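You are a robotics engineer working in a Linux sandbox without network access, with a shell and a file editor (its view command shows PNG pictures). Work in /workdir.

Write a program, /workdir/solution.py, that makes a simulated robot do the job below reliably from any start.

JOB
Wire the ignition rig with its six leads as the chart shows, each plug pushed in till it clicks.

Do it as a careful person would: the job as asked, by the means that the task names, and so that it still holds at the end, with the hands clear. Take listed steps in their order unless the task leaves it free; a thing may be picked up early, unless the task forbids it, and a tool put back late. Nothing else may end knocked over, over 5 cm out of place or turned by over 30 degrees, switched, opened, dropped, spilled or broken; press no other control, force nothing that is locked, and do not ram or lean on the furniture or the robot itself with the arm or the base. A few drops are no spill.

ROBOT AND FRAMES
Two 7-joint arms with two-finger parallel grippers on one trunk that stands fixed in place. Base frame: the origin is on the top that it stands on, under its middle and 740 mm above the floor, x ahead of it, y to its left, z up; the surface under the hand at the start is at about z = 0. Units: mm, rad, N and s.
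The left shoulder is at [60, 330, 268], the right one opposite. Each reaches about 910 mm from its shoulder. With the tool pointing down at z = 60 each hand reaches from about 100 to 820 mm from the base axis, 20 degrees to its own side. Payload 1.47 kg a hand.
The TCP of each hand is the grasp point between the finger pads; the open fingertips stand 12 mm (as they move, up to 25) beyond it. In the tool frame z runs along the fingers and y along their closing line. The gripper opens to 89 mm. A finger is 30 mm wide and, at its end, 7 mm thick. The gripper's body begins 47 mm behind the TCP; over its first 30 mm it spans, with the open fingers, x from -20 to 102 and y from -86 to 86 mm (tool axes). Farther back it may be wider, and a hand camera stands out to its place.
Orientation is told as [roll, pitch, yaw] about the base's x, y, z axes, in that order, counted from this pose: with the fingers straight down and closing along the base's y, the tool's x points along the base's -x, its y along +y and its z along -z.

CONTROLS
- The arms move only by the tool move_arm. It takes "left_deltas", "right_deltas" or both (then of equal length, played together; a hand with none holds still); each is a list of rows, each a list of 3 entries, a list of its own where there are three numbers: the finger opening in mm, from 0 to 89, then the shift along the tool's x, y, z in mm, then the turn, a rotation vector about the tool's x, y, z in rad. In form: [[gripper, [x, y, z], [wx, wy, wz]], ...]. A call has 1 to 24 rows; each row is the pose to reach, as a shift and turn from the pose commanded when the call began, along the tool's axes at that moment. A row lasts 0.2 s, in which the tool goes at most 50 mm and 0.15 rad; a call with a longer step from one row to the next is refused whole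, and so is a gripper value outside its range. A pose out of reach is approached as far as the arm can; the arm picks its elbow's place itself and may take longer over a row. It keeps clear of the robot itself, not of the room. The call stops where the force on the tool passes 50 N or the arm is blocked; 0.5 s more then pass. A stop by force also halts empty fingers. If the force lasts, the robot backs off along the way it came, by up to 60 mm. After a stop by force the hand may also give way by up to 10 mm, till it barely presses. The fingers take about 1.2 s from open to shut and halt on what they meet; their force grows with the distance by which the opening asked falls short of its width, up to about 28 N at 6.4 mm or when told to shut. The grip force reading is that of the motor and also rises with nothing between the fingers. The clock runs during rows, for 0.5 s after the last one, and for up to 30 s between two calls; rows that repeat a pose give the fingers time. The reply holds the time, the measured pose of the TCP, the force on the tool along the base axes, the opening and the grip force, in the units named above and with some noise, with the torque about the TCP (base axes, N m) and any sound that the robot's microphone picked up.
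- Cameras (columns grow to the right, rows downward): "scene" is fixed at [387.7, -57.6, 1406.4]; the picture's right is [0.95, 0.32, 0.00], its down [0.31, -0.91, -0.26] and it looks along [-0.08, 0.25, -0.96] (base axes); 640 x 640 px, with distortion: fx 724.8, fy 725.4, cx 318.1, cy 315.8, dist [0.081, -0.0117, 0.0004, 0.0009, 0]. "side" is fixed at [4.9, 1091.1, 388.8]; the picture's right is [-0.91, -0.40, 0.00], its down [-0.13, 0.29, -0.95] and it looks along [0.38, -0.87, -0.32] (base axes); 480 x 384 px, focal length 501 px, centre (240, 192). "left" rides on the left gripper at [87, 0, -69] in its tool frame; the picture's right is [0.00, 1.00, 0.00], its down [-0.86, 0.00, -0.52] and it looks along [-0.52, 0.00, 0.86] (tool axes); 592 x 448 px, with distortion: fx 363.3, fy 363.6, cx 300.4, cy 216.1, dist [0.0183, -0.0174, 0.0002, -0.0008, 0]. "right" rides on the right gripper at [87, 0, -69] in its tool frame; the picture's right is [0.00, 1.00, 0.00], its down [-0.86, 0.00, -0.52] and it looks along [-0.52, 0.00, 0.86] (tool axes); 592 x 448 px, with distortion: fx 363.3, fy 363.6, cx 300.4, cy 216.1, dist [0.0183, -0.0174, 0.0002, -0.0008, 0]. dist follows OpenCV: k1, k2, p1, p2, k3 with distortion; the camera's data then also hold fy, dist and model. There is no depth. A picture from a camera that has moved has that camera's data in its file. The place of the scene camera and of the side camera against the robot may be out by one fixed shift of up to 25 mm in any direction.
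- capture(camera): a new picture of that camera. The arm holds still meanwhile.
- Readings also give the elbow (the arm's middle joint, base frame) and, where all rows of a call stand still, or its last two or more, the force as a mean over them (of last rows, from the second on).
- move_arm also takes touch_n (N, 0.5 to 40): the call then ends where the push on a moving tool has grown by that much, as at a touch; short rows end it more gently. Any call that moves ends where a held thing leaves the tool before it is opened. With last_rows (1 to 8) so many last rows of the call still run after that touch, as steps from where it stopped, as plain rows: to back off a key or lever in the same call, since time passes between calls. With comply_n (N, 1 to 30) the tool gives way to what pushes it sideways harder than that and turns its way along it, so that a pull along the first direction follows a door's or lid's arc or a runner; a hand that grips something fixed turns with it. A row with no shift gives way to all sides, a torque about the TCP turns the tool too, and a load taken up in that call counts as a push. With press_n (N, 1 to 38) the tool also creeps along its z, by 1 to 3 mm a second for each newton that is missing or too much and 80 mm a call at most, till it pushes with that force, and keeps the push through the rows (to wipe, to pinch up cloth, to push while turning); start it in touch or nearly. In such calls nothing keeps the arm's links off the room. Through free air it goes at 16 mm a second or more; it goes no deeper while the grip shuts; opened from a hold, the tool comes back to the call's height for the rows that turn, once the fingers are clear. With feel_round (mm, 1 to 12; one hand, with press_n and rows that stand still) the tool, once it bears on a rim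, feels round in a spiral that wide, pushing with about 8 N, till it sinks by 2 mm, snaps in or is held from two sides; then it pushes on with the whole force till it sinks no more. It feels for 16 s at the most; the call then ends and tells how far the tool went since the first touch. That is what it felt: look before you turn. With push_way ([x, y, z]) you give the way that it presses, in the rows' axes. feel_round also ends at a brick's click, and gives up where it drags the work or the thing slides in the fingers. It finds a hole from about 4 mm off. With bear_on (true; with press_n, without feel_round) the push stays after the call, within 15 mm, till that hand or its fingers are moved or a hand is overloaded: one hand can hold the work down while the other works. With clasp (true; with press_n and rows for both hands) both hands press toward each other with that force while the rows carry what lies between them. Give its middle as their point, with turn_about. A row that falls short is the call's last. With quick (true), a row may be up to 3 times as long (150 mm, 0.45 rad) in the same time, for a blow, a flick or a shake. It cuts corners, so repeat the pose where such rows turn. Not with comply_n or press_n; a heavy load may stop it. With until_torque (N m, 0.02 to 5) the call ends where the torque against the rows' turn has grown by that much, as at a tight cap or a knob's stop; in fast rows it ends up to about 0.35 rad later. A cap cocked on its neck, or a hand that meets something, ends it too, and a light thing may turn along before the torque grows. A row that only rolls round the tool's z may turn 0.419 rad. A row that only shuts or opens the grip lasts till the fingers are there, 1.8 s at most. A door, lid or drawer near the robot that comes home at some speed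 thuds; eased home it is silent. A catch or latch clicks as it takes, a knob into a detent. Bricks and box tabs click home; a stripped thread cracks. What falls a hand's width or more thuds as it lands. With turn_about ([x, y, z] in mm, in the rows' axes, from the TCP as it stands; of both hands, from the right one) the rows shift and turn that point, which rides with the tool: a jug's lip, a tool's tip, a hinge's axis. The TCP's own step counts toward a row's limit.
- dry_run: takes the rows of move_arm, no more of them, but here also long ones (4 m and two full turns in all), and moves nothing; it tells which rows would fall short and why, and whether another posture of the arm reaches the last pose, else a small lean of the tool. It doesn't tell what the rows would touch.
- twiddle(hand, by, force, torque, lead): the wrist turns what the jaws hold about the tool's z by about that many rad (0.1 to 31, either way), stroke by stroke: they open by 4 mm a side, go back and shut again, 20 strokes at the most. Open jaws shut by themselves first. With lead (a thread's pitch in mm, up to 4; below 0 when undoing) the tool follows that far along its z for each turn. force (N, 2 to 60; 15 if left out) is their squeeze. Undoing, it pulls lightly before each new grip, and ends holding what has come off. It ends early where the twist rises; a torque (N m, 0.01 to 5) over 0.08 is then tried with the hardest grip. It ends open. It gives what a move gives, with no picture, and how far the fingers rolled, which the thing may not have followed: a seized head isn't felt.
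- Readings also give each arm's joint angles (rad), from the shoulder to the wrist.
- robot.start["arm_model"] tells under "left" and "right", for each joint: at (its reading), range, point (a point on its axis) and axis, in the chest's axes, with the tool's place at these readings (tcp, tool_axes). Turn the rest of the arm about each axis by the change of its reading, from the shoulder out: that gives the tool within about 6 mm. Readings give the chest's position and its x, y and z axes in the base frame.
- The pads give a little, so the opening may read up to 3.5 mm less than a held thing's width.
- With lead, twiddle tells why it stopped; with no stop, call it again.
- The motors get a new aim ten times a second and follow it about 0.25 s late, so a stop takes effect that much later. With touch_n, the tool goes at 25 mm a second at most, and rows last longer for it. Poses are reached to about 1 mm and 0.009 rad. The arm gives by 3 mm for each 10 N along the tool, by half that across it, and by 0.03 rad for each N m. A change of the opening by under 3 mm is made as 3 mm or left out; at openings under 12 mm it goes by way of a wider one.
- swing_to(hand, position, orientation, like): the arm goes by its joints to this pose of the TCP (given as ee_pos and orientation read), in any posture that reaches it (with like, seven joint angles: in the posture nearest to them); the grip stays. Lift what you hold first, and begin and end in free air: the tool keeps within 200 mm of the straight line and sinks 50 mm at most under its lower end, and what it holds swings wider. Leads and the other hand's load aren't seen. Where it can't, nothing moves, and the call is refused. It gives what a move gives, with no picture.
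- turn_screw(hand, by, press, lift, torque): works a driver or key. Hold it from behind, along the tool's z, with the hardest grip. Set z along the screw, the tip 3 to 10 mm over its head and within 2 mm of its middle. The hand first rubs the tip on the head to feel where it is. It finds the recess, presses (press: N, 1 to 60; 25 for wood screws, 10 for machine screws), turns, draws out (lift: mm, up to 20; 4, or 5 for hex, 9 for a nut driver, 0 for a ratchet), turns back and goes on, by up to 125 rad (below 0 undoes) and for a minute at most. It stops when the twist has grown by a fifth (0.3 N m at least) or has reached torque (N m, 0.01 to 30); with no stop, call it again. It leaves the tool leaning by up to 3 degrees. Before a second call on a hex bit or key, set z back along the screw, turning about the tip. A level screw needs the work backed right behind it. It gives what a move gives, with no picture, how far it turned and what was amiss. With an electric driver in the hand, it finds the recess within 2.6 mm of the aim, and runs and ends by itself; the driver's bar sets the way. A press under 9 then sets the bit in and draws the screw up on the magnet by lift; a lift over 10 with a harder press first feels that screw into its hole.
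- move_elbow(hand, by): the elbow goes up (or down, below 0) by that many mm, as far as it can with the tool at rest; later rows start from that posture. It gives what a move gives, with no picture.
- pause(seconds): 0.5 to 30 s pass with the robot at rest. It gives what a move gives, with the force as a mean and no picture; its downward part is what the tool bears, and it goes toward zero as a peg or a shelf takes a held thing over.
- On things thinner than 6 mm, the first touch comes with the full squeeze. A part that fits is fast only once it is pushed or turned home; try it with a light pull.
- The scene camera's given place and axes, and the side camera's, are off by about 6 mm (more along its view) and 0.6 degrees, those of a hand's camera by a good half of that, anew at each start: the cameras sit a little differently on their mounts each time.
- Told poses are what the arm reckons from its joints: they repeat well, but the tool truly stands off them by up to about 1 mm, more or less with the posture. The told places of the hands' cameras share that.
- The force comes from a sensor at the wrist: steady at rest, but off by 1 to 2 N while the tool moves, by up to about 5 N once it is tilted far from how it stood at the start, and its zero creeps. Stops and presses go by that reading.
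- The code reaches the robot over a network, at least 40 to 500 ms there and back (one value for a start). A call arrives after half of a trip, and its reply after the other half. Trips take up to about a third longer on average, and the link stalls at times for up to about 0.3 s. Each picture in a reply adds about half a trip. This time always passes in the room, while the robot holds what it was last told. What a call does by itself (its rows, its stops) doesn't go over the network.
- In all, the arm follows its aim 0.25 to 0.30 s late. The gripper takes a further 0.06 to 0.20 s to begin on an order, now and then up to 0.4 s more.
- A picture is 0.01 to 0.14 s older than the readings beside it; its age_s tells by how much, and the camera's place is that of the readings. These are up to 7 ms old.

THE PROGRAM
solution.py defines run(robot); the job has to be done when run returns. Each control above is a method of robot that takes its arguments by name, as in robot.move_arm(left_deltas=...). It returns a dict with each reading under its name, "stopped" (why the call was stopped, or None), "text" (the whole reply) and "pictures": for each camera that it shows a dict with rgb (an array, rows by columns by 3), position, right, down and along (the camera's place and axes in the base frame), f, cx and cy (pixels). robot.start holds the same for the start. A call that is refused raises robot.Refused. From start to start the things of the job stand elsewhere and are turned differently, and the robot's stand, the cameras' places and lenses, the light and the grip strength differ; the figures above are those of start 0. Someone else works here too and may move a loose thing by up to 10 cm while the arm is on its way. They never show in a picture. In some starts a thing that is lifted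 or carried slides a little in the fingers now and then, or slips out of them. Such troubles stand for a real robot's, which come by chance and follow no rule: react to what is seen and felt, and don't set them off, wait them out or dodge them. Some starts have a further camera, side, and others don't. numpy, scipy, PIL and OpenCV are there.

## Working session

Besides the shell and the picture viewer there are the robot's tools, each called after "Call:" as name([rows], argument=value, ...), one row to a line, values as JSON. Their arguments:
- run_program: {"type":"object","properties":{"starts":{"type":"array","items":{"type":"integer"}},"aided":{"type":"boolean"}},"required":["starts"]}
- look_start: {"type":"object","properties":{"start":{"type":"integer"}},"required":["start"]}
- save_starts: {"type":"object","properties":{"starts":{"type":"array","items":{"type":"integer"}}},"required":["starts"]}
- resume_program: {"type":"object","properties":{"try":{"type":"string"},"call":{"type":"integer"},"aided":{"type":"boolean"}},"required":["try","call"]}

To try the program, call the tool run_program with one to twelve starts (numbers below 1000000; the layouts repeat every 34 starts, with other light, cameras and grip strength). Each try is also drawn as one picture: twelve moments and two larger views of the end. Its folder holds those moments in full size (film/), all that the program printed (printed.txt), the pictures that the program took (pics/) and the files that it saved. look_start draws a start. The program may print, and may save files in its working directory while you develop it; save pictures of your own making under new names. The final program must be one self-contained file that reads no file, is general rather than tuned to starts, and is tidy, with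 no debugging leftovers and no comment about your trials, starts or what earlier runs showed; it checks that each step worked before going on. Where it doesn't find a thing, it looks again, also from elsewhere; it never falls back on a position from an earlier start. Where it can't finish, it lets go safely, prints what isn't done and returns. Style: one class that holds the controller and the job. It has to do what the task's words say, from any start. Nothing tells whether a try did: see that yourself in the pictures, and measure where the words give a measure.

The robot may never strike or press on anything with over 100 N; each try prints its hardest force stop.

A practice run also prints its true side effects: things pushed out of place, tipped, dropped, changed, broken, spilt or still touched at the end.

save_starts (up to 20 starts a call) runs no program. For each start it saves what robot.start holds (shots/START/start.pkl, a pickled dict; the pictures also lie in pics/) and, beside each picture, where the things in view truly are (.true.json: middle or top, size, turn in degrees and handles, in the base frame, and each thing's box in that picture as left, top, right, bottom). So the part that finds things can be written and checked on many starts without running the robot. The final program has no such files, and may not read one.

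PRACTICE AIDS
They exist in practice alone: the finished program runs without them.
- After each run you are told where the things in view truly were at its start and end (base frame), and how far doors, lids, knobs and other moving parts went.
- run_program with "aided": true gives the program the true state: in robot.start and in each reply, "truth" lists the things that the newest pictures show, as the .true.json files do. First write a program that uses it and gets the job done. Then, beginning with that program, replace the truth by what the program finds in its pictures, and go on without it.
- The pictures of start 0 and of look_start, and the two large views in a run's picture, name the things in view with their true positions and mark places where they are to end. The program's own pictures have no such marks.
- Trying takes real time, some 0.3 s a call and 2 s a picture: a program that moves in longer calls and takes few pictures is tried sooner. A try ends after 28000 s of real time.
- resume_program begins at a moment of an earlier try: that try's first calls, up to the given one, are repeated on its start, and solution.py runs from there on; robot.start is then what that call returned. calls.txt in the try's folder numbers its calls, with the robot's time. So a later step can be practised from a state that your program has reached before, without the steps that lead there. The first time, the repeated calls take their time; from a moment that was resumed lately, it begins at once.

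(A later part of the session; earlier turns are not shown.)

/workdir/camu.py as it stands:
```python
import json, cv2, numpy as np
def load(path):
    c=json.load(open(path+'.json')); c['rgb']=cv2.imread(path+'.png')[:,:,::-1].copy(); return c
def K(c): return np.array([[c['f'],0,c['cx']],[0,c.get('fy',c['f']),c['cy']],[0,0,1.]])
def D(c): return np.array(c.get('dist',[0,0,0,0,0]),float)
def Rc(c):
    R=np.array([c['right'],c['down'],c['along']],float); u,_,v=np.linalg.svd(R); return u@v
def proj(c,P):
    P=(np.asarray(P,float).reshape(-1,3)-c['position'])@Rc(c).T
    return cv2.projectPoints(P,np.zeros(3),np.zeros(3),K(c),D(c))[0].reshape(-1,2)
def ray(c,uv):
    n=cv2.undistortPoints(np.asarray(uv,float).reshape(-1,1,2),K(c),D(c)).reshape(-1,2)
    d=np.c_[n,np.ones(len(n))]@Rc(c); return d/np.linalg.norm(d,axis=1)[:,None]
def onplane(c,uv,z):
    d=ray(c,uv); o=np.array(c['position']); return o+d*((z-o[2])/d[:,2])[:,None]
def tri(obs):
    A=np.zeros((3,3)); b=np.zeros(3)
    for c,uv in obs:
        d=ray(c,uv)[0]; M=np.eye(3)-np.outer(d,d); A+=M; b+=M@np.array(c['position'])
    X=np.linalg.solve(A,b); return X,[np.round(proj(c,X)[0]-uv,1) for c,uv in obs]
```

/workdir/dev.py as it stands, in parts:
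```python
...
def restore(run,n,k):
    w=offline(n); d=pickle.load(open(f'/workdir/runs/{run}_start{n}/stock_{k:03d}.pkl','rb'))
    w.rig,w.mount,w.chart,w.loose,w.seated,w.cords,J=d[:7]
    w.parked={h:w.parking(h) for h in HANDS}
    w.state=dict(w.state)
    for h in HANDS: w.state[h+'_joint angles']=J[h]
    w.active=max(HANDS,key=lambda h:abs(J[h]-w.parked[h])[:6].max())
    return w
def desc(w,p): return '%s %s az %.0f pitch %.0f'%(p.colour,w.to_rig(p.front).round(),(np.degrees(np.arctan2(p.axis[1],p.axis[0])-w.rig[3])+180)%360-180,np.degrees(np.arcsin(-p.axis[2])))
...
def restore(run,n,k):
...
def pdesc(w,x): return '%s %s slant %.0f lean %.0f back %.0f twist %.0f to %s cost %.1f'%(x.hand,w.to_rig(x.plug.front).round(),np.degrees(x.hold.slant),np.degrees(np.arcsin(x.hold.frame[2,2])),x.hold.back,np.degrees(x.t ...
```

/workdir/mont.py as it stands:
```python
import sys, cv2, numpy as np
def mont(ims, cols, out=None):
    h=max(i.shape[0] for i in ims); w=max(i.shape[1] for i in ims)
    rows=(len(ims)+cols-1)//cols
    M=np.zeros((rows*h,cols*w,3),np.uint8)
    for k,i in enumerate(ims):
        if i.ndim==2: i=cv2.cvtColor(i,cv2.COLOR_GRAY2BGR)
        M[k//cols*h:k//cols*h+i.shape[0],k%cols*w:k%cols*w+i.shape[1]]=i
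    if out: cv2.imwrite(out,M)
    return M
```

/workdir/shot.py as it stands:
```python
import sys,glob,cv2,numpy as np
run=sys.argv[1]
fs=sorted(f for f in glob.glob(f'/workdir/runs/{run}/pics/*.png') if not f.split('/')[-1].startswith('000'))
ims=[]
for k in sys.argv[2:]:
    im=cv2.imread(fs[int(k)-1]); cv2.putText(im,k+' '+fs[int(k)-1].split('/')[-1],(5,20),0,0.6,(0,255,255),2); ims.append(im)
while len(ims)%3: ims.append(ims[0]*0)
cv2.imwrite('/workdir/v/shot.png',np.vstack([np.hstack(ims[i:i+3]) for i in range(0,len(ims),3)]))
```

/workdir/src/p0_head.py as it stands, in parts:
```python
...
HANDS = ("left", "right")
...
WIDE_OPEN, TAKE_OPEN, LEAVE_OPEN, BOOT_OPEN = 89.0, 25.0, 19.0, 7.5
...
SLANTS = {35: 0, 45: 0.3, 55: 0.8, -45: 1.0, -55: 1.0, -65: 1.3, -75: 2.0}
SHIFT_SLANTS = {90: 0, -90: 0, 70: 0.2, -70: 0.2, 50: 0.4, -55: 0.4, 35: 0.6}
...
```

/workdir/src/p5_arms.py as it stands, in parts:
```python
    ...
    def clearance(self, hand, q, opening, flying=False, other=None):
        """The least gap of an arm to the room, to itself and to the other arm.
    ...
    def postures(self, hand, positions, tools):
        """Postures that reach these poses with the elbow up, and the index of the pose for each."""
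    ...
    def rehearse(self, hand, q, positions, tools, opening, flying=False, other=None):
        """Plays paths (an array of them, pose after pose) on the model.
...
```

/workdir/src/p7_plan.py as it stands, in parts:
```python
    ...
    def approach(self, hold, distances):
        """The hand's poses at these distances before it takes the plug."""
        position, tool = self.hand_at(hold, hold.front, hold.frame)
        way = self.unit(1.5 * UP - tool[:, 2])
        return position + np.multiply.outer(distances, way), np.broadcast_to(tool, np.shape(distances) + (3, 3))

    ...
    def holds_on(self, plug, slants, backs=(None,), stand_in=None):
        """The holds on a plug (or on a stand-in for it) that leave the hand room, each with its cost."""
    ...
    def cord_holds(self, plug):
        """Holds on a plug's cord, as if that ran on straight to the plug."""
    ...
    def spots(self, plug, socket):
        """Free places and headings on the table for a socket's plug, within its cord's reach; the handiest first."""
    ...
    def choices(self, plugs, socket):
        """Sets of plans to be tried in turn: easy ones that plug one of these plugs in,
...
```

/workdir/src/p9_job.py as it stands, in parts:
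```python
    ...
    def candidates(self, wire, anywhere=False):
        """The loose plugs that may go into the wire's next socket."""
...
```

```bash
cd /workdir; cat dev.py; ls runs/010_start2/stock* | xargs -n1 basename | tr '\n' ' '; python shot.py 010_start2 75 76 77 78 90 106
```

```text
import glob,pickle,json,time,sys,re,numpy as np,cv2
from camu import load
from mont import mont
def source(): return ''.join(open(f).read() for f in sorted(glob.glob('/workdir/src/p*.py')))
exec(compile(source(),'src_all','exec'))
class Fake:
    class Refused(Exception): pass
    def __init__(s,n): s.start=pickle.load(open(f'/workdir/shots/{n}/start.pkl','rb'))
def offline(n): return Wiring(Fake(n))
def pics(w,run,cam='*'):
    out={}
    for f in sorted(glob.glob(f'/workdir/runs/{run}/pics/*_{cam}.png')):
        k=f.split('/')[-1][:-4]; out[k]=w.make_view(k.split('_')[1],load(f[:-4]))
    return out
np.set_printoptions(precision=2,suppress=True,linewidth=200)
def restore(run,n,k):
    w=offline(n); d=pickle.load(open(f'/workdir/runs/{run}_start{n}/stock_{k:03d}.pkl','rb'))
    w.rig,w.mount,w.chart,w.loose,w.seated,w.cords,J=d[:7]
    w.parked={h:w.parking(h) for h in HANDS}
    w.state=dict(w.state)
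    for h in HANDS: w.state[h+'_joint angles']=J[h]
    w.active=max(HANDS,key=lambda h:abs(J[h]-w.parked[h])[:6].max())
    return w
def desc(w,p): return '%s %s az %.0f pitch %.0f'%(p.colour,w.to_rig(p.front).round(),(np.degrees(np.arctan2(p.axis[1],p.axis[0])-w.rig[3])+180)%360-180,np.degrees(np.arcsin(-p.axis[2])))
_restore=restore
def restore(run,n,k):
    w=_restore(run,n,k); d=pickle.load(open(f'/workdir/runs/{run}_start{n}/stock_{k:03d}.pkl','rb'))
    w.circuit={a:b for p in (('B','1'),('A','2'),('D','3'),('C','4'),('battery','3V'),('switch','SW')) for a,b in (p,p[::-1])}
    if len(d)>7: w.failures=d[8]
    for p in w.loose:
        if not hasattr(p,'tail'):
            p.tail=p.front-(BOOT_END+6*np.arange(24))[:,None]*p.axis
            for c in w.cords:
                if w.holds(c.ends,p): p.tail=(c.points if c.ends[0] is p else c.points[::-1])[:24]
    return w
def pdesc(w,x): return '%s %s slant %.0f lean %.0f back %.0f twist %.0f to %s cost %.1f'%(x.hand,w.to_rig(x.plug.front).round(),np.degrees(x.hold.slant),np.degrees(np.arcsin(x.hold.frame[2,2])),x.hold.back,np.degrees(x.twist),x.goal.socket or desc(w,Item(colour='',front=x.goal.front,axis=x.goal.axis)),x.cost)
stock_009.pkl stock_019.pkl stock_029.pkl stock_032.pkl stock_035.pkl stock_038.pkl stock_041.pkl stock_051.pkl stock_057.pkl stock_067.pkl stock_082.pkl stock_092.pkl stock_095.pkl stock_108.pkl stock_118.pkl stock_128.pkl stock_138.pkl stock_144.pkl stock_160.pkl 
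```

View /workdir/v/shot.png

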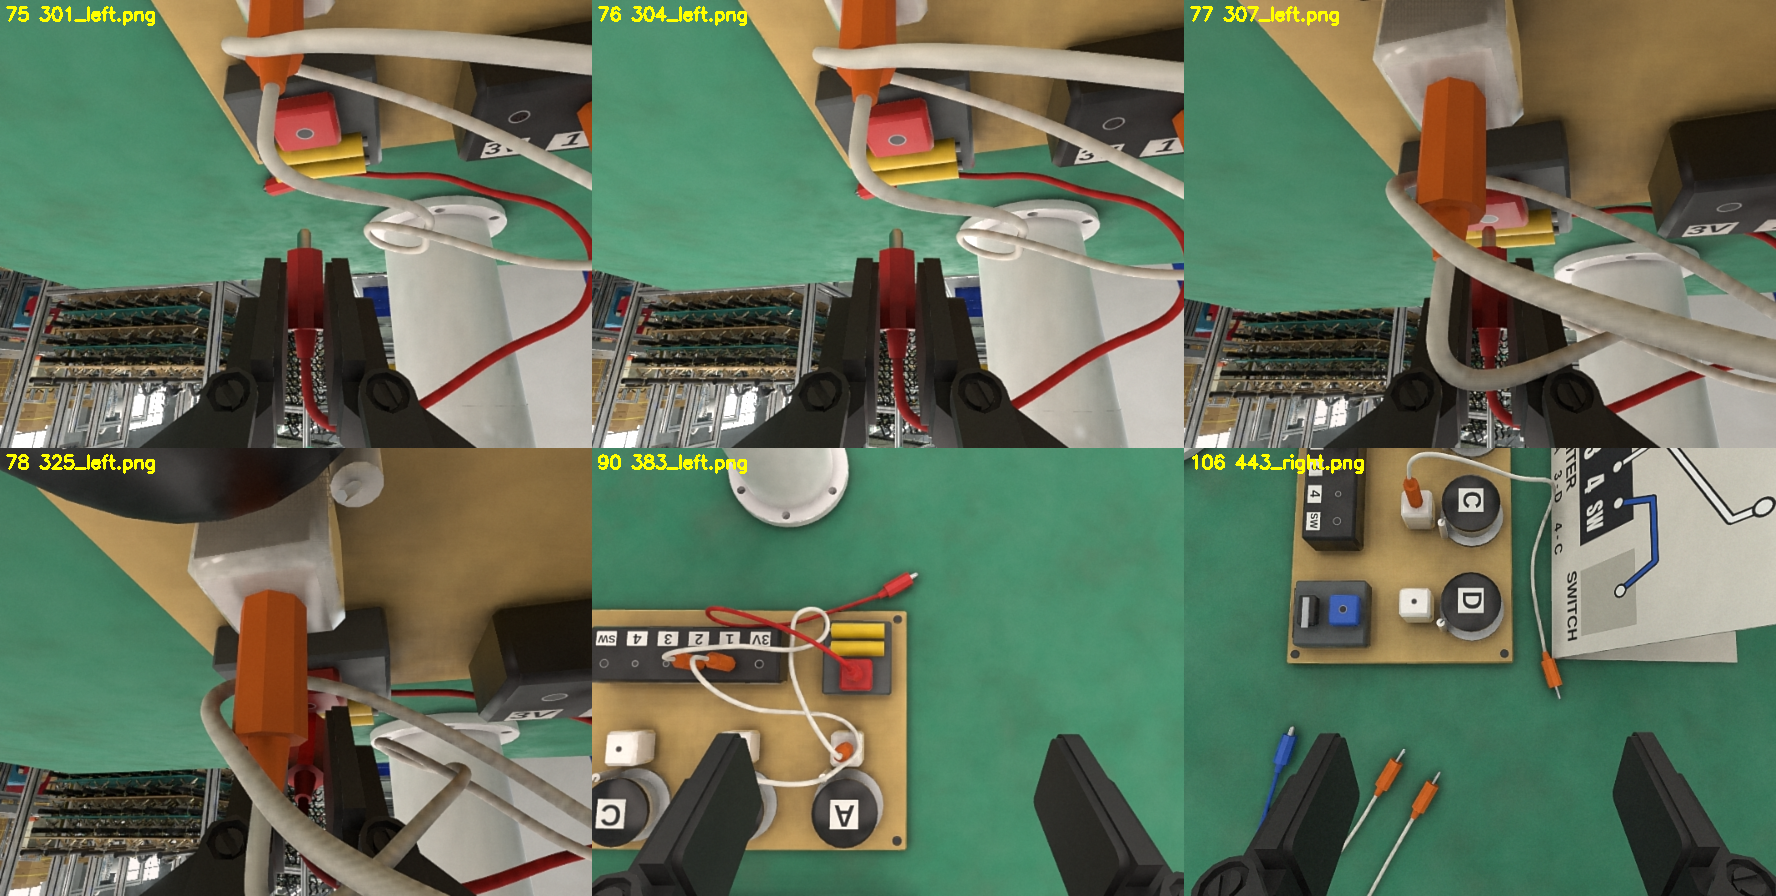

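```bash
cd /workdir; cat > t_why.py <<'E'
from dev import *
run,n,k,colour,so=sys.argv[1],int(sys.argv[2]),int(sys.argv[3]),sys.argv[4],sys.argv[5]
w=restore(run,n,k)
wire=(colour,so,w.circuit[so])
C=w.candidates(wire); print([desc(w,p) for p in C], 'chart',w.chart)
for p in C:
    for name,H in (('direct',w.holds_on(p,SLANTS)),('shift',w.holds_on(p,SHIFT_SLANTS,(None,22,14))),('cord',w.cord_holds(p))):
        print(name,len(H))
        for h in H[:10]:
            out=[]
            for hand in HANDS:
                st=w.postures(hand,*w.approach(h,np.array([100])))[0]
                cl=w.clearance(hand,st,TAKE_OPEN,other=w.parked[HANDS[hand=='left']]) if len(st) else np.zeros(0)
                if len(st):
                    down=[np.broadcast_to(part,(len(st),)+part.shape) for part in w.approach(h,np.array([60,30,0,40]))]
                    _,room,gap=w.rehearse(hand,st,*down,TAKE_OPEN,other=w.parked[HANDS[hand=='left']])
                    out.append((hand,len(st),cl.max().round(),room.max().round(2),gap.max().round()))
            print('   slant %.0f back %.0f cost %.1f'%(np.degrees(h.slant),h.back,h.cost),out)
    print('spots',len(w.spots(p,so)))
t=time.time()
for P in w.choices(C,so):
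    print('   ',len(P),'%.1fs'%(time.time()-t),[pdesc(w,x) for x in sorted(P,key=lambda p:p.cost)[:2]]); t=time.time()
E
python t_why.py 010 2 92 red 3V; python t_why.py 010 2 108 orange 4
```

```text
['red [-151.  208.    7.] az 121 pitch 0'] chart [157.27   9.67  -0.02   0.56]
direct 0
shift 4
   slant 90 back 33 cost 0.5 []
   slant -90 back 33 cost 1.0 []
   slant 70 back 22 cost 1.9 [('left', 2, np.float64(22.0), np.float64(-1.0), np.float64(-1.0)), ('right', 4, np.float64(-13.0), np.float64(-0.11), np.float64(-1.0))]
   slant -70 back 22 cost 3.5 [('left', 1, np.float64(25.0), np.float64(-1.0), np.float64(-1.0)), ('right', 3, np.float64(-13.0), np.float64(-0.09), np.float64(-1.0))]
cord 2
   slant 90 back 178 cost 3.2 [('right', 6, np.float64(-147.0), np.float64(0.78), np.float64(-154.0))]
   slant -90 back 178 cost 3.2 [('right', 4, np.float64(-147.0), np.float64(0.46), np.float64(-154.0))]
spots 196
    0 0.0s []
    0 2.8s []
    0 0.9s []
['orange [ 158. -229.    7.] az -73 pitch 0'] chart [157.27   9.67  -0.02   0.56]
direct 3
   slant 55 back 28 cost 1.9 [('left', 6, np.float64(35.0), np.float64(0.9), np.float64(-23.0)), ('right', 4, np.float64(35.0), np.float64(0.79), np.float64(-23.0))]
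   slant -65 back 30 cost 2.0 [('left', 5, np.float64(33.0), np.float64(0.83), np.float64(-24.0)), ('right', 5, np.float64(33.0), np.float64(0.96), np.float64(-24.0))]
   slant -75 back 32 cost 2.5 [('left', 3, np.float64(30.0), np.float64(0.91), np.float64(-25.0)), ('right', 3, np.float64(30.0), np.float64(1.11), np.float64(-25.0))]
shift 6
   slant 90 back 33 cost 0.5 [('left', 3, np.float64(23.0), np.float64(1.11), np.float64(-29.0)), ('right', 5, np.float64(23.0), np.float64(1.28), np.float64(-29.0))]
   slant -90 back 33 cost 0.5 [('left', 4, np.float64(23.0), np.float64(0.83), np.float64(-29.0)), ('right', 5, np.float64(23.0), np.float64(1.29), np.float64(-29.0))]
   slant 70 back 31 cost 0.7 [('left', 4, np.float64(32.0), np.float64(0.86), np.float64(-24.0)), ('right', 5, np.float64(32.0), np.float64(1.03), np.float64(-24.0))]
   slant -70 back 31 cost 0.7 [('left', 4, np.float64(32.0), np.float64(0.86), np.float64(-24.0)), ('right', 4, np.float64(32.0), np.float64(1.04), np.float64(-24.0))]
   slant 50 back 22 cost 2.4 [('left', 4, np.float64(34.0), np.float64(0.74), np.float64(-24.0)), ('right', 5, np.float64(34.0), np.float64(0.72), np.float64(-24.0))]
   slant -55 back 14 cost 2.8 [('left', 5, np.float64(31.0), np.float64(0.82), np.float64(-27.0)), ('right', 4, np.float64(31.0), np.float64(0.85), np.float64(-27.0))]
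cord 10
   slant 90 back 82 cost 1.4 [('left', 3, np.float64(32.0), np.float64(0.97), np.float64(-22.0)), ('right', 5, np.float64(32.0), np.float64(1.14), np.float64(-22.0))]
   slant -90 back 82 cost 1.4 [('left', 3, np.float64(32.0), np.float64(0.95), np.float64(-22.0)), ('right', 5, np.float64(32.0), np.float64(1.17), np.float64(-22.0))]
   slant 90 back 106 cost 1.6 [('left', 3, np.float64(38.0), np.float64(0.91), np.float64(-16.0)), ('right', 5, np.float64(38.0), np.float64(1.08), np.float64(-16.0))]
   slant -90 back 106 cost 1.6 [('left', 3, np.float64(38.0), np.float64(0.9), np.float64(-16.0)), ('right', 5, np.float64(38.0), np.float64(1.1), np.float64(-16.0))]
   slant 90 back 154 cost 1.9 [('left', 4, np.float64(40.0), np.float64(0.84), np.float64(-14.0)), ('right', 6, np.float64(40.0), np.float64(0.72), np.float64(-14.0))]
   slant -90 back 154 cost 1.9 [('left', 3, np.float64(40.0), np.float64(0.83), np.float64(-14.0)), ('right', 5, np.float64(40.0), np.float64(0.9), np.float64(-14.0))]
   slant 90 back 130 cost 2.2 [('left', 5, np.float64(40.0), np.float64(0.87), np.float64(-13.0)), ('right', 5, np.float64(40.0), np.float64(0.96), np.float64(-13.0))]
   slant -90 back 130 cost 2.2 [('left', 4, np.float64(40.0), np.float64(0.85), np.float64(-13.0)), ('right', 6, np.float64(40.0), np.float64(1.01), np.float64(-13.0))]
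   slant 90 back 178 cost 2.2 [('left', 3, np.float64(36.0), np.float64(0.81), np.float64(-18.0)), ('right', 4, np.float64(36.0), np.float64(0.65), np.float64(-18.0))]
   slant -90 back 178 cost 2.2 [('left', 3, np.float64(36.0), np.float64(0.82), np.float64(-18.0)), ('right', 6, np.float64(36.0), np.float64(0.76), np.float64(-18.0))]
spots 39
    0 0.4s []
    0 3.9s []
    0 5.1s []
```

```bash
cd /workdir; for s in 15 6 11; do echo == $s; awk '$1>150 && $1<600' runs/010_start$s/printed.txt | grep -E "^ *[0-9.]+ (plan|RESULT)" | cut -c1-150 | head -22 | grep -v "RESULT None" ; done;  awk '$1>150 && $1<420' runs/010_start15/printed.txt | grep -E "plug orange" | cut -c1-150; echo; awk '$1>1180' runs/010_start1/printed.txt | grep -E "plug orange|plan " | cut -c1-150; grep -E "plan |NO PLAN|RESULT" runs/010_start1/printed.txt | head -9 | cut -c1-150
```

```text
== 15
 150.4 RESULT 1 True 18.9
 163.7 plan right orange [ 31. 310.   7.] to [160. 280.   9.] slant -90 lean 0 twist 52 back 33 height 50 cost 2.8 (hold 0.5)
 218.5 plan right orange [151. 273.   7.] to [160. 320.   9.] slant -70 lean 0 twist 45 back 31 height 50 cost 2.7 (hold 0.7)
 259.6 plan right orange [156. 313.   7.] to [160. 280.   9.] slant -90 lean -0 twist 25 back 33 height 50 cost 2.3 (hold 0.5)
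 299.7 plan right orange [153. 270.   7.] to [160. 320.   9.] slant -70 lean 0 twist 43 back 31 height 50 cost 2.7 (hold 0.7)
 341.2 plan right orange [155. 313.   7.] to [160. 280.   9.] slant -90 lean 0 twist 25 back 33 height 50 cost 2.3 (hold 0.5)
 381.1 plan right orange [157. 273.   7.] to [160. 320.   9.] slant -70 lean 0 twist 42 back 31 height 50 cost 2.7 (hold 0.7)
 422.3 plan right orange [156. 313.   7.] to [160. 280.   9.] slant -90 lean 0 twist 24 back 33 height 50 cost 2.3 (hold 0.5)
 462.4 plan right orange [157. 272.   7.] to [160. 320.   9.] slant -70 lean 0 twist 40 back 31 height 50 cost 2.7 (hold 0.7)
 503.6 plan right orange [157. 312.   7.] to [160. 280.   9.] slant -90 lean -0 twist 24 back 33 height 50 cost 2.3 (hold 0.5)
 543.9 plan right orange [158. 274.   7.] to [160. 320.   9.] slant -70 lean -0 twist 40 back 31 height 50 cost 2.7 (hold 0.7)
 585.1 plan right red [-158.  170.    7.] to battery slant 55 lean 0 twist 140 back 28 height 110 cost 4.0 (hold 1.6)
== 6
 167.7 RESULT 1 True 18.8
 180.4 plan right orange [ 82. 279.   7.] to [-40. 320.   9.] slant -90 lean -0 twist -79 back 33 height 50 cost 4.0 (hold 0.5)
 228.6 plan right orange [-38. 314.   7.] to [-40. 360.   9.] slant -70 lean 0 twist -58 back 31 height 50 cost 2.6 (hold 0.7)
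 268.7 plan right orange [-39. 345.   7.] to [ -0. 360.   9.] slant -90 lean 0 twist -43 back 33 height 50 cost 3.3 (hold 0.8)
 308.4 plan right orange [  1. 347.   7.] to [-40. 360.   9.] slant -90 lean 0 twist -46 back 33 height 50 cost 3.0 (hold 0.5)
 348.7 plan right orange [-41. 353.   7.] to [-40. 320.   9.] slant -70 lean -0 twist -63 back 31 height 50 cost 3.1 (hold 0.7)
 389.8 plan right orange [-47. 300.   7.] to A slant 35 lean 0 twist -60 back 22 height 110 cost 0.8 (hold 0.5)
 445.6 RESULT A True 19.2
 459.5 plan right orange [165. 274.   7.] to 2 slant 45 lean 0 twist -90 back 24 height 121 cost 2.9 (hold 1.8)
 514.2 RESULT 2 True 18.8
 526.3 plan right red [-100.  245.    7.] to [120. 320.   9.] slant 90 lean -0 twist 96 back 33 height 50 cost 4.4 (hold 0.5)
 578.9 plan right red [118. 319.   7.] to battery slant 45 lean 0 twist 90 back 24 height 115 cost 1.4 (hold 0.8)
== 11
 175.4 RESULT 1 True 18.7
 192.1 plan right orange [ 94. 270.   7.] to [-40. 360.   9.] slant -90 lean -0 twist -101 back 33 height 50 cost 3.7 (hold 0.5)
 249.3 plan right orange [-37. 349.   7.] to [ -0. 360.   9.] slant -90 lean 0 twist -43 back 33 height 50 cost 3.2 (hold 0.7)
 301.6 plan right orange [ -2. 352.   7.] to [-40. 360.   9.] slant -90 lean 0 twist -45 back 33 height 50 cost 2.7 (hold 0.5)
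 353.5 plan right orange [-42. 353.   7.] to [-80. 280.   9.] slant -70 lean 0 twist -3 back 31 height 50 cost 2.8 (hold 0.7)
 405.7 plan right orange [-77. 274.   7.] to A slant -55 lean 0 twist -110 back 28 height 110 cost 2.0 (hold 1.5)
 471.9 RESULT A True 18.7
 499.0 plan right orange [166. 276.   7.] to 2 slant 55 lean -0 twist -170 back 28 height 110 cost 3.9 (hold 1.3)
 569.7 RESULT 2 True 19.0
 586.5 plan right red [-124.  225.    7.] to [ 80. 320.   9.] slant 90 lean 0 twist 131 back 33 height 50 cost 4.1 (hold 0.5)
 163.7    plug orange [ 31.1 309.9   7.3] az -67 pitch -0 support 0.89
 163.7    plug orange [ -7.7 293.9   7.3] az -67 pitch -0 support 0.86
 218.5    plug orange [-25.5 277.    7.2] az -113 pitch 0 support 0.94
 218.5    plug orange [151.4 272.9   7.2] az -60 pitch -0 support 0.93
 259.6    plug orange [-25.2 276.3   7.2] az -113 pitch 0 support 0.94
 259.6    plug orange [156.3 312.8   7.2] az -40 pitch -0 support 0.93
 299.7    plug orange [153.4 269.8   7.1] az -58 pitch -0 support 0.93
 299.7    plug orange [-25.4 276.4   7.1] az -114 pitch 0 support 0.93
 341.2    plug orange [-25.5 276.3   7.1] az -113 pitch -0 support 0.94
 341.2    plug orange [155.1 312.6   7.1] az -40 pitch -0 support 0.92
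 381.1    plug orange [157.5 272.6   7.1] az -57 pitch -0 support 0.93
 381.1    plug orange [-25.2 276.2   7.1] az -113 pitch 0 support 0.93

1215.1 plan left orange [ 56. 234.   6.] to [ 80. 280.   9.] slant 90 lean 0 twist -49 back 22 height 50 cost 9.3 (hold 6.1)
1257.6    plug orange [ 70.9 249.7   6.4] az 43 pitch 21 support 0.95
1257.6 plan left orange [ 71. 250.   6.] to [ 80. 280.   9.] slant 90 lean -0 twist -43 back 33 height 50 cost 3.5 (hold 0.3)
1300.1    plug orange [ 60.1 225.1   6.4] az 23 pitch 14 support 0.94
1300.1 plan left orange [ 60. 225.   6.] to [ 80. 280.   9.] slant 70 lean 0 twist -23 back 14 height 50 cost 5.8 (hold 2.1)
1340.5    plug orange [ 62.1 259.4   6.2] az 40 pitch 19 support 0.95
1340.5 plan left orange [ 62. 259.   6.] to [-80. 280.   9.] slant 90 lean 0 twist 140 back 33 height 50 cost 5.8 (hold 0.3)
1388.8    plug orange [-74.6 286.6   6.6] az 161 pitch -0 support 0.93
1388.8 plan left orange [-75. 287.   7.] to 1 slant 35 lean 0 twist -160 back 22 height 128 cost 2.7 (hold 0.5)
  21.7 plan left orange [125. 259.   7.] to B slant 35 lean 0 twist 0 back 22 height 110 cost 0.5 (hold 0.5)
  80.4 RESULT B True 19.1
  93.6 plan left orange [ 63. 239.   7.] to [120. 320.   9.] slant -90 lean -0 twist 8 back 33 height 50 cost 3.4 (hold 1.2)
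 121.6 plan left orange [ 63. 238.   6.] to [120. 320.   8.] slant 90 lean 0 twist 8 back 33 height 50 cost 3.5 (hold 1.2)
 149.8 plan left orange [ 63. 239.   7.] to [120. 320.   9.] slant -90 lean 0 twist 8 back 33 height 50 cost 4.5 (hold 2.2)
 180.3 plan left orange [ 63. 238.   7.] to [120. 320.   9.] slant 90 lean 0 twist 8 back 33 height 50 cost 4.7 (hold 2.4)
 208.5 plan left orange [ 63. 238.   6.] to [120. 320.   9.] slant -70 lean 0 twist 8 back 31 height 50 cost 5.2 (hold 2.3)
 239.6 plan left orange [ 63. 238.   6.] to [120. 320.   8.] slant 90 lean 0 twist 8 back 33 height 50 cost 5.9 (hold 3.6)
 267.7 plan left orange [ 63. 238.   6.] to [120. 320.   8.] slant -90 lean 0 twist 8 back 33 height 50 cost 5.7 (hold 3.4)
```

```bash
cd /workdir; F='inspect |socket \[|  seated |swing|refined|  press|circling|in hand|probe|  cord|look '; awk '$1>81 && $1<200' runs/010_start1/printed.txt | grep -v -E "$F" | cut -c1-230 | head -40;  python shot.py 010_start1 17 19 20 21 25 26
```

```text
  93.6    plug orange [ 62.8 239.1   6.8] az 52 pitch 0 support 0.92
  93.6    plug orange [ -6.2 283.4   6.8] az -78 pitch -0 support 0.90
  93.6    plug orange [ 35.  291.7   6.8] az -78 pitch -0 support 0.89
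  93.6    plug red [-168.9  246.4    6.8] az -66 pitch -0 support 0.85
  93.6    plug red [-130.8  263.9    6.8] az -65 pitch -0 support 0.86
  93.6 plan left orange [ 63. 239.   7.] to [120. 320.   9.] slant -90 lean -0 twist 8 back 33 height 50 cost 3.4 (hold 1.2)
 106.5    seen 45 [-1.38 -0.    0.62] [ 0.   -0.37] support 0.82 2 pic 21
 108.5    seen 14 [ 0.05  0.   -0.03] [-0. -0.] support 0.82 3 pic 22
 110.9    stop: ['stopped in row 5 (left hand): the force '] [-0.1 -0.5  0.4] [0.9  0.13 9.  ] [-0.27  0.03 -0.15  2.67  0.02  0.44 -2.67]
 110.9    at plug [0.9  0.13 9.  ] [-0.1 -0.5  0.4]
 121.6    plug orange [ 35.3 290.8   6.5] az -79 pitch 0 support 0.91
 121.6    plug orange [ 63.  238.    6.5] az 52 pitch 0 support 0.90
 121.6    plug orange [ -5.9 282.4   6.5] az -79 pitch 0 support 0.93
 121.6    plug red [-130.7  263.     5.6] az -66 pitch 2 support 0.88
 121.6 plan left orange [ 63. 238.   6.] to [120. 320.   8.] slant 90 lean 0 twist 8 back 33 height 50 cost 3.5 (hold 1.2)
 134.3    seen 45 [-0.29 -0.06 -0.29] [-7.56 -0.28] support 0.85 2 pic 27
 136.4    seen 14 [-0.22 -0.02  0.05] [0.04 0.  ] support 0.89 3 pic 28
 139.1    stop: ['stopped in row 6 (left hand): the force '] [-0.9 -0.2  1. ] [0.4 1.  5.3] [-0.7   0.1   0.25  2.56  0.05  0.6   0.41]
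 139.1    at plug [0.4 1.  5.3] [-0.9 -0.2  1. ]
 149.8    plug orange [ 35.5 291.4   6.6] az -79 pitch -0 support 0.94
 149.8    plug orange [ 63.  238.5   6.6] az 52 pitch 4 support 0.94
 149.8    plug orange [ -5.8 283.1   6.6] az -79 pitch -0 support 0.93
 149.8    plug red [-168.5  246.4    6.6] az -65 pitch -0 support 0.85
 149.8    plug red [-130.5  263.9    6.6] az -65 pitch -0 support 0.86
 149.8 plan left orange [ 63. 239.   7.] to [120. 320.   9.] slant -90 lean 0 twist 8 back 33 height 50 cost 4.5 (hold 2.2)
 165.5    seen 45 [-0.48 -0.02  0.26] [4.25 0.05] support 0.84 2 pic 33
 167.5    seen 14 [-0.03  0.    0.02] [-0.    0.05] support 0.83 3 pic 34
 169.8    stop: ['stopped in row 4 (left hand): the force '] [-0.2 -0.4  0.9] [ 0.39 -0.01  9.2 ] [-0.35  0.03 -0.07  2.67  0.01  0.44 -2.66]
 169.8    at plug [ 0.39 -0.01  9.2 ] [-0.2 -0.4  0.9]
 180.3    plug orange [ 35.2 290.9   6.5] az -79 pitch 0 support 0.92
 180.3    plug orange [ 62.8 238.1   6.5] az 52 pitch 0 support 0.90
 180.3    plug orange [ -6.  282.7   6.5] az -78 pitch 0 support 0.95
 180.3    plug red [-130.5  263.3    6.5] az -65 pitch -0 support 0.82
 180.3 plan left orange [ 63. 238.   7.] to [120. 320.   9.] slant 90 lean 0 twist 8 back 33 height 50 cost 4.7 (hold 2.4)
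 193.2    seen 45 [-0.21 -0.05 -0.03] [-6.95 -0.2 ] support 0.79 2 pic 39
 195.1    seen 14 [-0.13 -0.01  0.1 ] [0.27 0.03] support 0.88 3 pic 40
 197.8    stop: ['stopped in row 6 (left hand): the force '] [-0.4 -0.1  1. ] [0.2  0.69 5.48] [-0.82  0.1   0.37  2.57  0.03  0.58  0.43]
 197.8    at plug [0.2  0.69 5.48] [-0.4 -0.1  1. ]
```

View /workdir/v/shot.png

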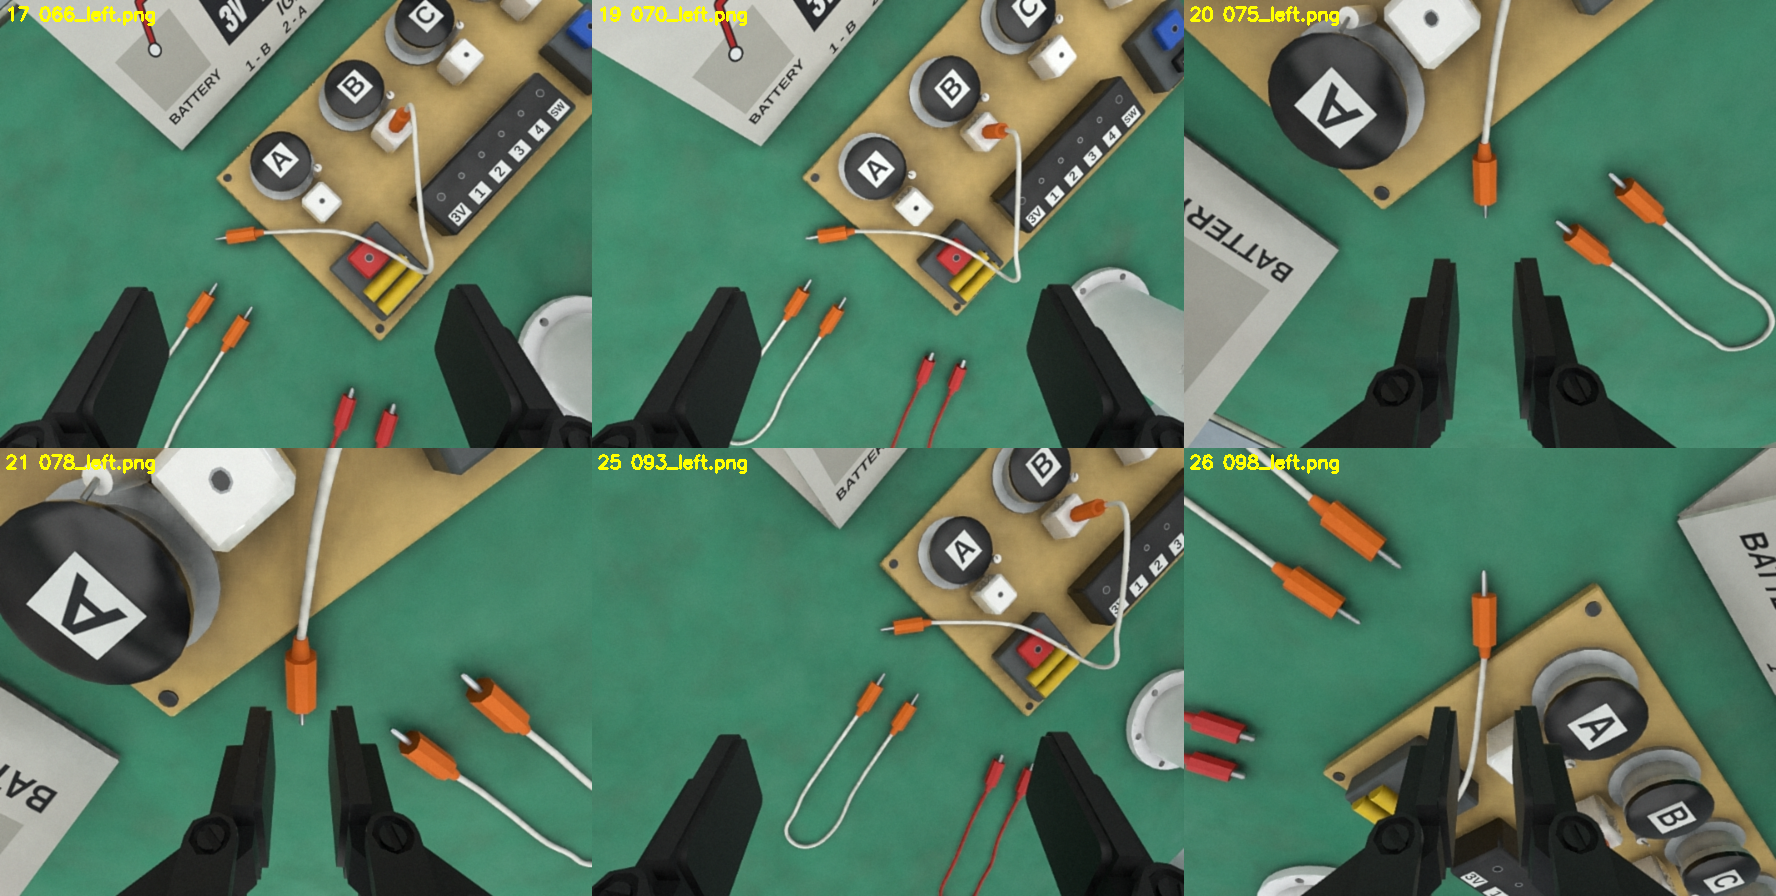

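```bash
cd /workdir; F='inspect |socket \[|  seated |swing|refined|  cord|look '; awk '$1>1090 && $1<1270' runs/010_start2/printed.txt | grep -v -E "$F" | cut -c1-170 | grep -v "stop: "| head -64;  awk '$1>1275 && $1<1316' runs/010_start4/printed.txt | grep -v -E "$F" | cut -c1-170 | grep -v "stop: " | head -40
```

```text
1090.8 RESULT None True 12.9
1107.5    plug orange [ 158.1 -229.1    7.3] az -74 pitch -0 support 0.93
1107.5    plug blue [   3.2 -396.9    7.3] az -79 pitch -0 support 0.93
1107.5 plan right blue [   3. -397.    7.] to SW slant 35 lean 0 twist 0 back 22 height 110 cost 0.9 (hold 0.5)
1123.4    seen 45 [-0.66  0.    1.23] [ 0. -0.] support 0.87 2 pic 146
1126.2    seen 14 [-0.14  0.   -0.14] [0.   0.01] support 0.89 3 pic 147
1129.8    at plug [-0.09  0.41 -0.44] [ 0.2 -0.7  0.8]
1131.5    width 13.2 24.1
1139.8    in hand [0.52 0.09 0.79] 0.75 [ 0.58 -0.6   0.8 ] [-1. -2.] 0.77 13.2 pic 148
1141.8    in hand [ 0.04 -0.07  0.69] 0.70 [-0.16 -2.65  0.73] [-6. -2.] 0.76 13.2 pic 149
1141.8    circling [7 7 7 7 7 7 7 7 7 7 7 7 7 7 7 7 7 7 7 7 7 7 7 7]
1155.2    in hand [0.32 0.09 0.37] 0.67 [ 0.23 -0.32  0.37] [-2. -2.] 0.68 13.2 pic 150
1155.2    circling [7 7 7 7 7 7 7 7 7]
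1165.1    probe (0, 0) depth 1.8 [-1.1  -0.88  0.34]
1166.2    press 1.1 [0.1 0.1 3.7]
1167.4    press 0.9 [-0.1 -0.5  5.3]
1168.5    press -0.3 [-0.6 -1.2  7. ]
1169.6    press 4.3 [-0.8 -2.   8.7]
1170.7    press 3.5 [-1.  -2.2 10.5]
1171.8    press 3.1 [-1.4 -2.6 12. ]
1172.9    press 2.8 [-0.9 -2.2 13.5]
1174.0    press 2.7 [-1.  -1.4 14.4]
1175.0    press 2.4 [-1.4 -2.2 16.5]
1176.1    press 1.9 [-2.  -3.  19.2]
1177.2    ODD STOP [] [-1.4 -3.9 20.6] [ 1.26  3.14 12.1 ] [ 1.36  0.31 -0.25  2.24  1.46  0.42  1.19]
1177.2    press 1.8 [-1.5 -2.1 20.3]
1178.3    rise [0.06 0.09 4.41] 0.66 1 pic 151 []
1182.8    ODD STOP [] [-0.5 -1.6  0.1] [ -2.03  -1.7  -12.57] [ 1.39  0.3  -0.25  2.21  1.31  0.41  1.36]
1184.5    shoulder width 13.2 [-0.4  0.   0.2]
1186.4    shoulder at 0.4 13.2 [-1.5 -0.9  1.3]
1187.5    press 2.4 [-1.2 -0.3  2.7]
1188.5    press 1.6 [-1.5 -0.8  4.5]
1189.6    press 1.3 [-1.5  0.1  5.1]
1190.7    press 0.5 [-0.8  0.   6.4]
1191.8    press 0.3 [-1.  -0.3  9. ]
1192.9    press 0.3 [-1.2 -0.1 10.6]
1194.0    press 0.1 [-1.1  0.  11.5]
1195.1    press -0.2 [-1.   0.9 12.9]
1195.1    shoulder end -3.2 13.2 [-1.   0.9 12.9]
1197.4    rise [-0.56  0.05  7.26] 0.47 1 pic 152 []
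1201.7    AGAIN False
1204.8    in hand [-0.24  0.    1.26] 0.27 [-5.35 -1.76  1.85] [-7.  2.] 0.48 13.2 pic 153
1206.4    in hand [-0.23  0.02  1.34] 0.29 [-4.44  5.78  1.47] [14.  0.] 0.42 13.2 pic 154
1206.4    circling [7 7 7 7 7 7 7 7 7 7 7 7 7 7 7 7 7 7 7 7 7 7 7 7]
1221.3    in hand [-0.21  0.05  0.93] 0.29 [-5.33 -0.41  1.72] [-6.  2.] 0.48 13.2 pic 155
1221.3    circling [7 7 7 7 7 7 7 7 7]
1231.9    probe (0, 0) depth 7.9 [-0.7   0.33 -0.14]
1233.0    press -0.2 [-0.6 -1.6  4.3]
1234.1    rise [-0.47 -0.11  6.7 ] 0.34 1 pic 156 []
1239.9    shoulder width 8.1 [ 0.4 -0.3  0.2]
1242.6    shoulder at -0.1 8.1 [ 0.  -0.5  0.3]
1243.7    press 1.9 [ 0.1 -0.5  0.1]
1244.9    press -0.2 [ 0.5 -0.6  0.2]
1244.9    shoulder end -3.2 8.1 [ 0.5 -0.6  0.2]
1247.2    rise [0.85 0.17 0.2 ] 0.14 1 pic 157 []
1251.7    AGAIN False
1251.7 RESULT SW False 0.0
1268.6    plug orange [ 158.3 -229.4    7.3] az -73 pitch 0 support 0.92
1268.6    plug blue [-48.8 -79.5  49. ] az -71 pitch -1 support 0.92
1268.6 NO PLAN ('blue', 'switch', 'SW') 1
1275.4    press 2.1 [-1.1 -2.1 16.9]
1276.3    press 1.7 [-1.8 -3.1 21. ]
1277.2    rise [0.03 0.04 3.66] 0.44 1 pic 169 []
1282.4    shoulder width 8.1 [ 0.5  0.3 -0.7]
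1285.0    shoulder at 5.7 8.5 [0.1 1.1 1.9]
1285.8    press 8.7 [-0.5  0.3  4.5]
1286.7    press 8.6 [-0.2  0.1  5.9]
1287.6    press 8.5 [-0.5 -0.1  7.9]
1288.5    press 8.2 [-0.7 -0.4 11.6]
1289.3    press 8.0 [-0.5 -0.4 13.6]
1290.2    press 8.0 [-0.7 -0.8 15.5]
1291.6    press 7.4 [-0.6 -0.3 18.6]
1292.5    press 7.4 [-0.4 -0.5 20.9]
1293.3    press 7.3 [-0.6 -1.1 23. ]
1294.2    press 7.2 [-0.7 -1.4 26.4]
1295.1    ODD STOP [] [-2.6  0.3 27.5] [ 3.63  4.15 14.8 ] [ 1.95  0.41 -0.9   2.2  -2.06  0.1  -0.52]
1295.1    press 7.0 [-1.1 -0.3 27.6]
1296.0    press 6.9 [-0.3 -0.4 30.7]
1296.8    press 6.7 [ 0.8  0.1 32. ]
1298.3    press 6.3 [ 1.8  0.7 33.2]
1299.2    press 6.1 [ 2.1  0.6 34.6]
1301.2    ODD STOP ['stopped in row 1 (right hand): the held thing left the tool; the commanded pose is now the measured one'] [-0.6  0.4  4.9] [4.37 4.33 7.7 ] [ 1.9   0
1301.2    press 7.2 [ 0.9 -0.2  5. ]
1302.0    press 7.1 [ 0.4 -0.3  8. ]
1302.9    press 7.0 [ 0.8 -0.3  9.5]
1303.8    press 6.7 [ 1.5 -1.4 13.1]
1304.6    press 6.5 [ 0.8 -1.8 15.3]
1305.5    press 6.4 [ 0.4 -2.3 17.4]
1306.4    press 6.2 [ 0.3 -2.4 19.4]
1307.3    press 5.2 [-0.1 -2.7 21.9]
1308.1    press 5.0 [ 0.3 -2.1 24. ]
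1308.1    shoulder end 2.0 6.8 [ 0.3 -2.1 24. ]
1311.6    rise [ 0.42 -0.58  7.19] 0.30 1 pic 170 []
1314.5    AGAIN False
1314.5 RESULT SW False 6.4
```

```bash
cd /workdir; sed -n 1,75p src/p2a_rig.py; grep -n "def " src/p3_plugs.py src/p4_cords.py; sed -n '/def fit_plug/,/def settled/p' src/p3_plugs.py | head -75
```

```text
    # ------------------------------------------------------------- the rig

    @staticmethod
    def rig_picture(x, y):
        """How the rig looks from above, at these places in its frame."""
        def box(cx, cy, hx, hy):
            return (abs(x - cx) < hx) & (abs(y - cy) < hy)

        image = np.zeros(x.shape + (3,), np.float32) + (55, 130, 95)
        image[box(0, 0, 114, 204)] = (190, 155, 80)
        image[box(-64, 0, 25, 86) | box(-62, 150, 38, 32) | box(-62, -150, 38, 32)] = (55, 57, 60)
        image[box(LABEL_X, 0, 6, 80)] = (140, 140, 140)
        image[box(-78, 156, 15, 25)] = (205, 170, 35)
        image[box(*SOCKETS["battery"], 13, 13)] = (195, 50, 55)
        image[box(*SOCKETS["switch"], 13, 13)] = (45, 85, 195)
        for name in "ABCD":
            cx, cy = SOCKETS[name]
            image[np.hypot(x - CYLINDER_X, y - cy) < 28] = (45, 45, 45)
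            image[box(CYLINDER_X, cy, 12, 12)] = (180, 180, 180)
            image[box(cx, cy, 13, 13)] = (235, 235, 230)
        return image

    def search_rig(self, view, step=6.0):
        """The rig's likeliest pose in one picture, with the match's score."""
        def channels(rgb):
            r, g, b = np.moveaxis(rgb, -1, 0)
            return np.float32(np.dstack([(r + g + b) / 4, r - g, (r + g) / 2 - b]))

        points = self.lattice([420, 0, MOUTH_Z - 5], [1, 0, 0], [0, 1, 0], 600, 840, step)
        ground = self.sample(cv2.GaussianBlur(view.rgb, (0, 0), 1.5), self.project(view, points), np.nan)
        seen = ~np.isnan(ground[..., 0])
        if seen.sum() < 500:
            return 0.0, None
        ground[~seen] = np.median(ground[seen], axis=0)
        ground = channels(ground)
        best = (0.0, None)
        for yaw in np.radians(np.arange(-90, 91, 5)):
            reach = abs(self.turn(UP * yaw)) @ [120, 210, 0]
            local = self.lattice([0, 0, 0], [1, 0, 0], [0, 1, 0], reach[0], reach[1], step) @ self.turn(UP * yaw)
            pattern = cv2.GaussianBlur(channels(self.rig_picture(local[..., 0], local[..., 1])), (0, 0), 0.8)
            score, cell = self.peak(cv2.matchTemplate(ground, pattern, cv2.TM_CCOEFF_NORMED))
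            if score > best[0]:
                best = (score, np.array([420 + cell[0] * step, cell[1] * step, 0.0, yaw]))
        return best

    @staticmethod
    def rig_marks():
        """The rig's small marks: place, half size of the pattern, and its brightness at (x, y)."""
        def disc(radius):
            return lambda x, y: np.clip((np.hypot(x, y) - radius) * 2, -1, 1)

        def ring(radius):
            return lambda x, y: np.exp(-((np.hypot(x, y) - radius) / 0.7) ** 2)

        def label(hx, hy):
            return lambda x, y: np.where((abs(x) < hx - 2) & (abs(y) < hy - 2), 0.3,
                                         np.clip(np.minimum(hx - abs(x), hy - abs(y)) * 2, -1, 1))

        marks = {}
        for name, (x, y) in SOCKETS.items():
            if name in "ABCD":
                marks[name] = ((x, y, MOUTH_Z), 5.5, disc(2.4))
                marks["cylinder " + name] = ((CYLINDER_X, y, CYLINDER_Z), 18, label(12, 12))
            else:
                marks[name] = ((x, y, MOUTH_Z), 5.5, ring(2.7 if name.isdigit() else 3.6))
                if abs(y) < 100:
                    marks["label " + name] = ((LABEL_X, y, MOUTH_Z), 11, label(6.5, 9.3))
        for sx, sy in itertools.product((-1, 1), repeat=2):
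            marks[f"screw {sx} {sy}"] = ((sx * SCREW[0], sy * SCREW[1], SCREW[2]), 6, disc(4))
        return marks

    def find_mark(self, view, mark, reach, least=0.6):
        """Where a mark of the rig is in the picture, or None."""
        place, half, brightness = mark
        step = max(0.35, reach / 25)
src/p3_plugs.py:3:    def colour_maps(self, view, colour):
src/p3_plugs.py:28:    def finger_zone(view):
src/p3_plugs.py:33:    def across(self, axis):
src/p3_plugs.py:40:    def plug_parts(faceted):
src/p3_plugs.py:42:        def ring(along, radius, count):
src/p3_plugs.py:50:    def outline_edges(self, view, colour, front, frame, faceted, reach):
src/p3_plugs.py:87:    def fit_plug(self, views, colour, front, axis, side=None, trust=(8.0, 0.5), bounds=None):
src/p3_plugs.py:97:        def pose(x):
src/p3_plugs.py:101:        def misses(x):
src/p3_plugs.py:122:    def settled(self, views, plug):
src/p3_plugs.py:124:        def lowest(front, axis):
src/p3_plugs.py:134:    def plug_guesses(self, views, colour, seed):
src/p3_plugs.py:165:    def plug_seeds(self, views, colour):
src/p3_plugs.py:193:    def find_plugs(self, views, colour):
src/p3_plugs.py:223:    def has_room(self, plug):
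src/p3_plugs.py:231:    def covers(self, view, plug, points):
src/p3_plugs.py:239:    def middle(plug):
src/p4_cords.py:3:    def cord_map(self, view, colour):
src/p4_cords.py:13:    def cord_evidence(self, views, colour, points, ways):
src/p4_cords.py:28:    def trace_cord(self, views, plug, others, step=CORD_STEP, beam=250):
    def fit_plug(self, views, colour, front, axis, side=None, trust=(8.0, 0.5), bounds=None):
        """Fits a plug's outline to the pictures, from a guess that is good to about trust (mm, rad).

        With side (the normal of a flat that is known) the eight flats are modelled, else a cylinder.
        bounds(front, axis) gives further misses to keep small."""
        first = self.across(axis)[0] if side is None else self.unit(side - (side @ axis) * axis)
        guess = np.array([axis, first, np.cross(axis, first)])
        middle = front - axis * BODY_LENGTH / 2
        weights = np.r_[np.full(3, 1 / trust[0]), np.full(2, 1 / trust[1]), 3.0]

        def pose(x):
            frame = guess @ self.turn(x[3:5] @ guess[1:]).T
            return middle + x[:3] + frame[0] * BODY_LENGTH / 2, frame

        def misses(x):
            place, frame = pose(x)
            errors = [((self.project(view, place + points @ frame) - pixels) * normals).sum(1) + x[5]
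                      for view, (points, normals, pixels, _) in zip(views, edges)]
            return np.concatenate(errors + [x * weights, bounds(place, frame[0]) if bounds else []])

        x = np.zeros(6)
        for reach in (5, 3, 1.5):
            edges = [self.outline_edges(view, colour, *pose(x), side is not None, reach) for view in views]
            counts = np.cumsum([len(edge[0]) for edge in edges])
            for _ in range(4):
                errors = misses(x)
                slopes = np.stack([(misses(x + step) - errors) / 1e-3 for step in np.eye(6) * 1e-3], 1)
                weight = np.where(np.arange(len(errors)) < counts[-1], 1 / (1 + (errors / (0.35 * reach)) ** 2), 1)
                x = x - np.linalg.solve(slopes.T @ (slopes * weight[:, None]), slopes.T @ (errors * weight))
        hits = [part.sum() for part in np.split(abs(misses(x)) < 1.0, counts)]
        shares = sorted((hit / edge[3] for hit, edge in zip(hits, edges) if edge[3] >= 15), reverse=True)
        place, frame = pose(x)
        return Item(colour=colour, front=place, axis=frame[0], views=len(shares),
                    support=float(np.mean(shares[:max(2, len(shares) - 1)])) if shares else 0.0)

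    def settled(self, views, plug):
```

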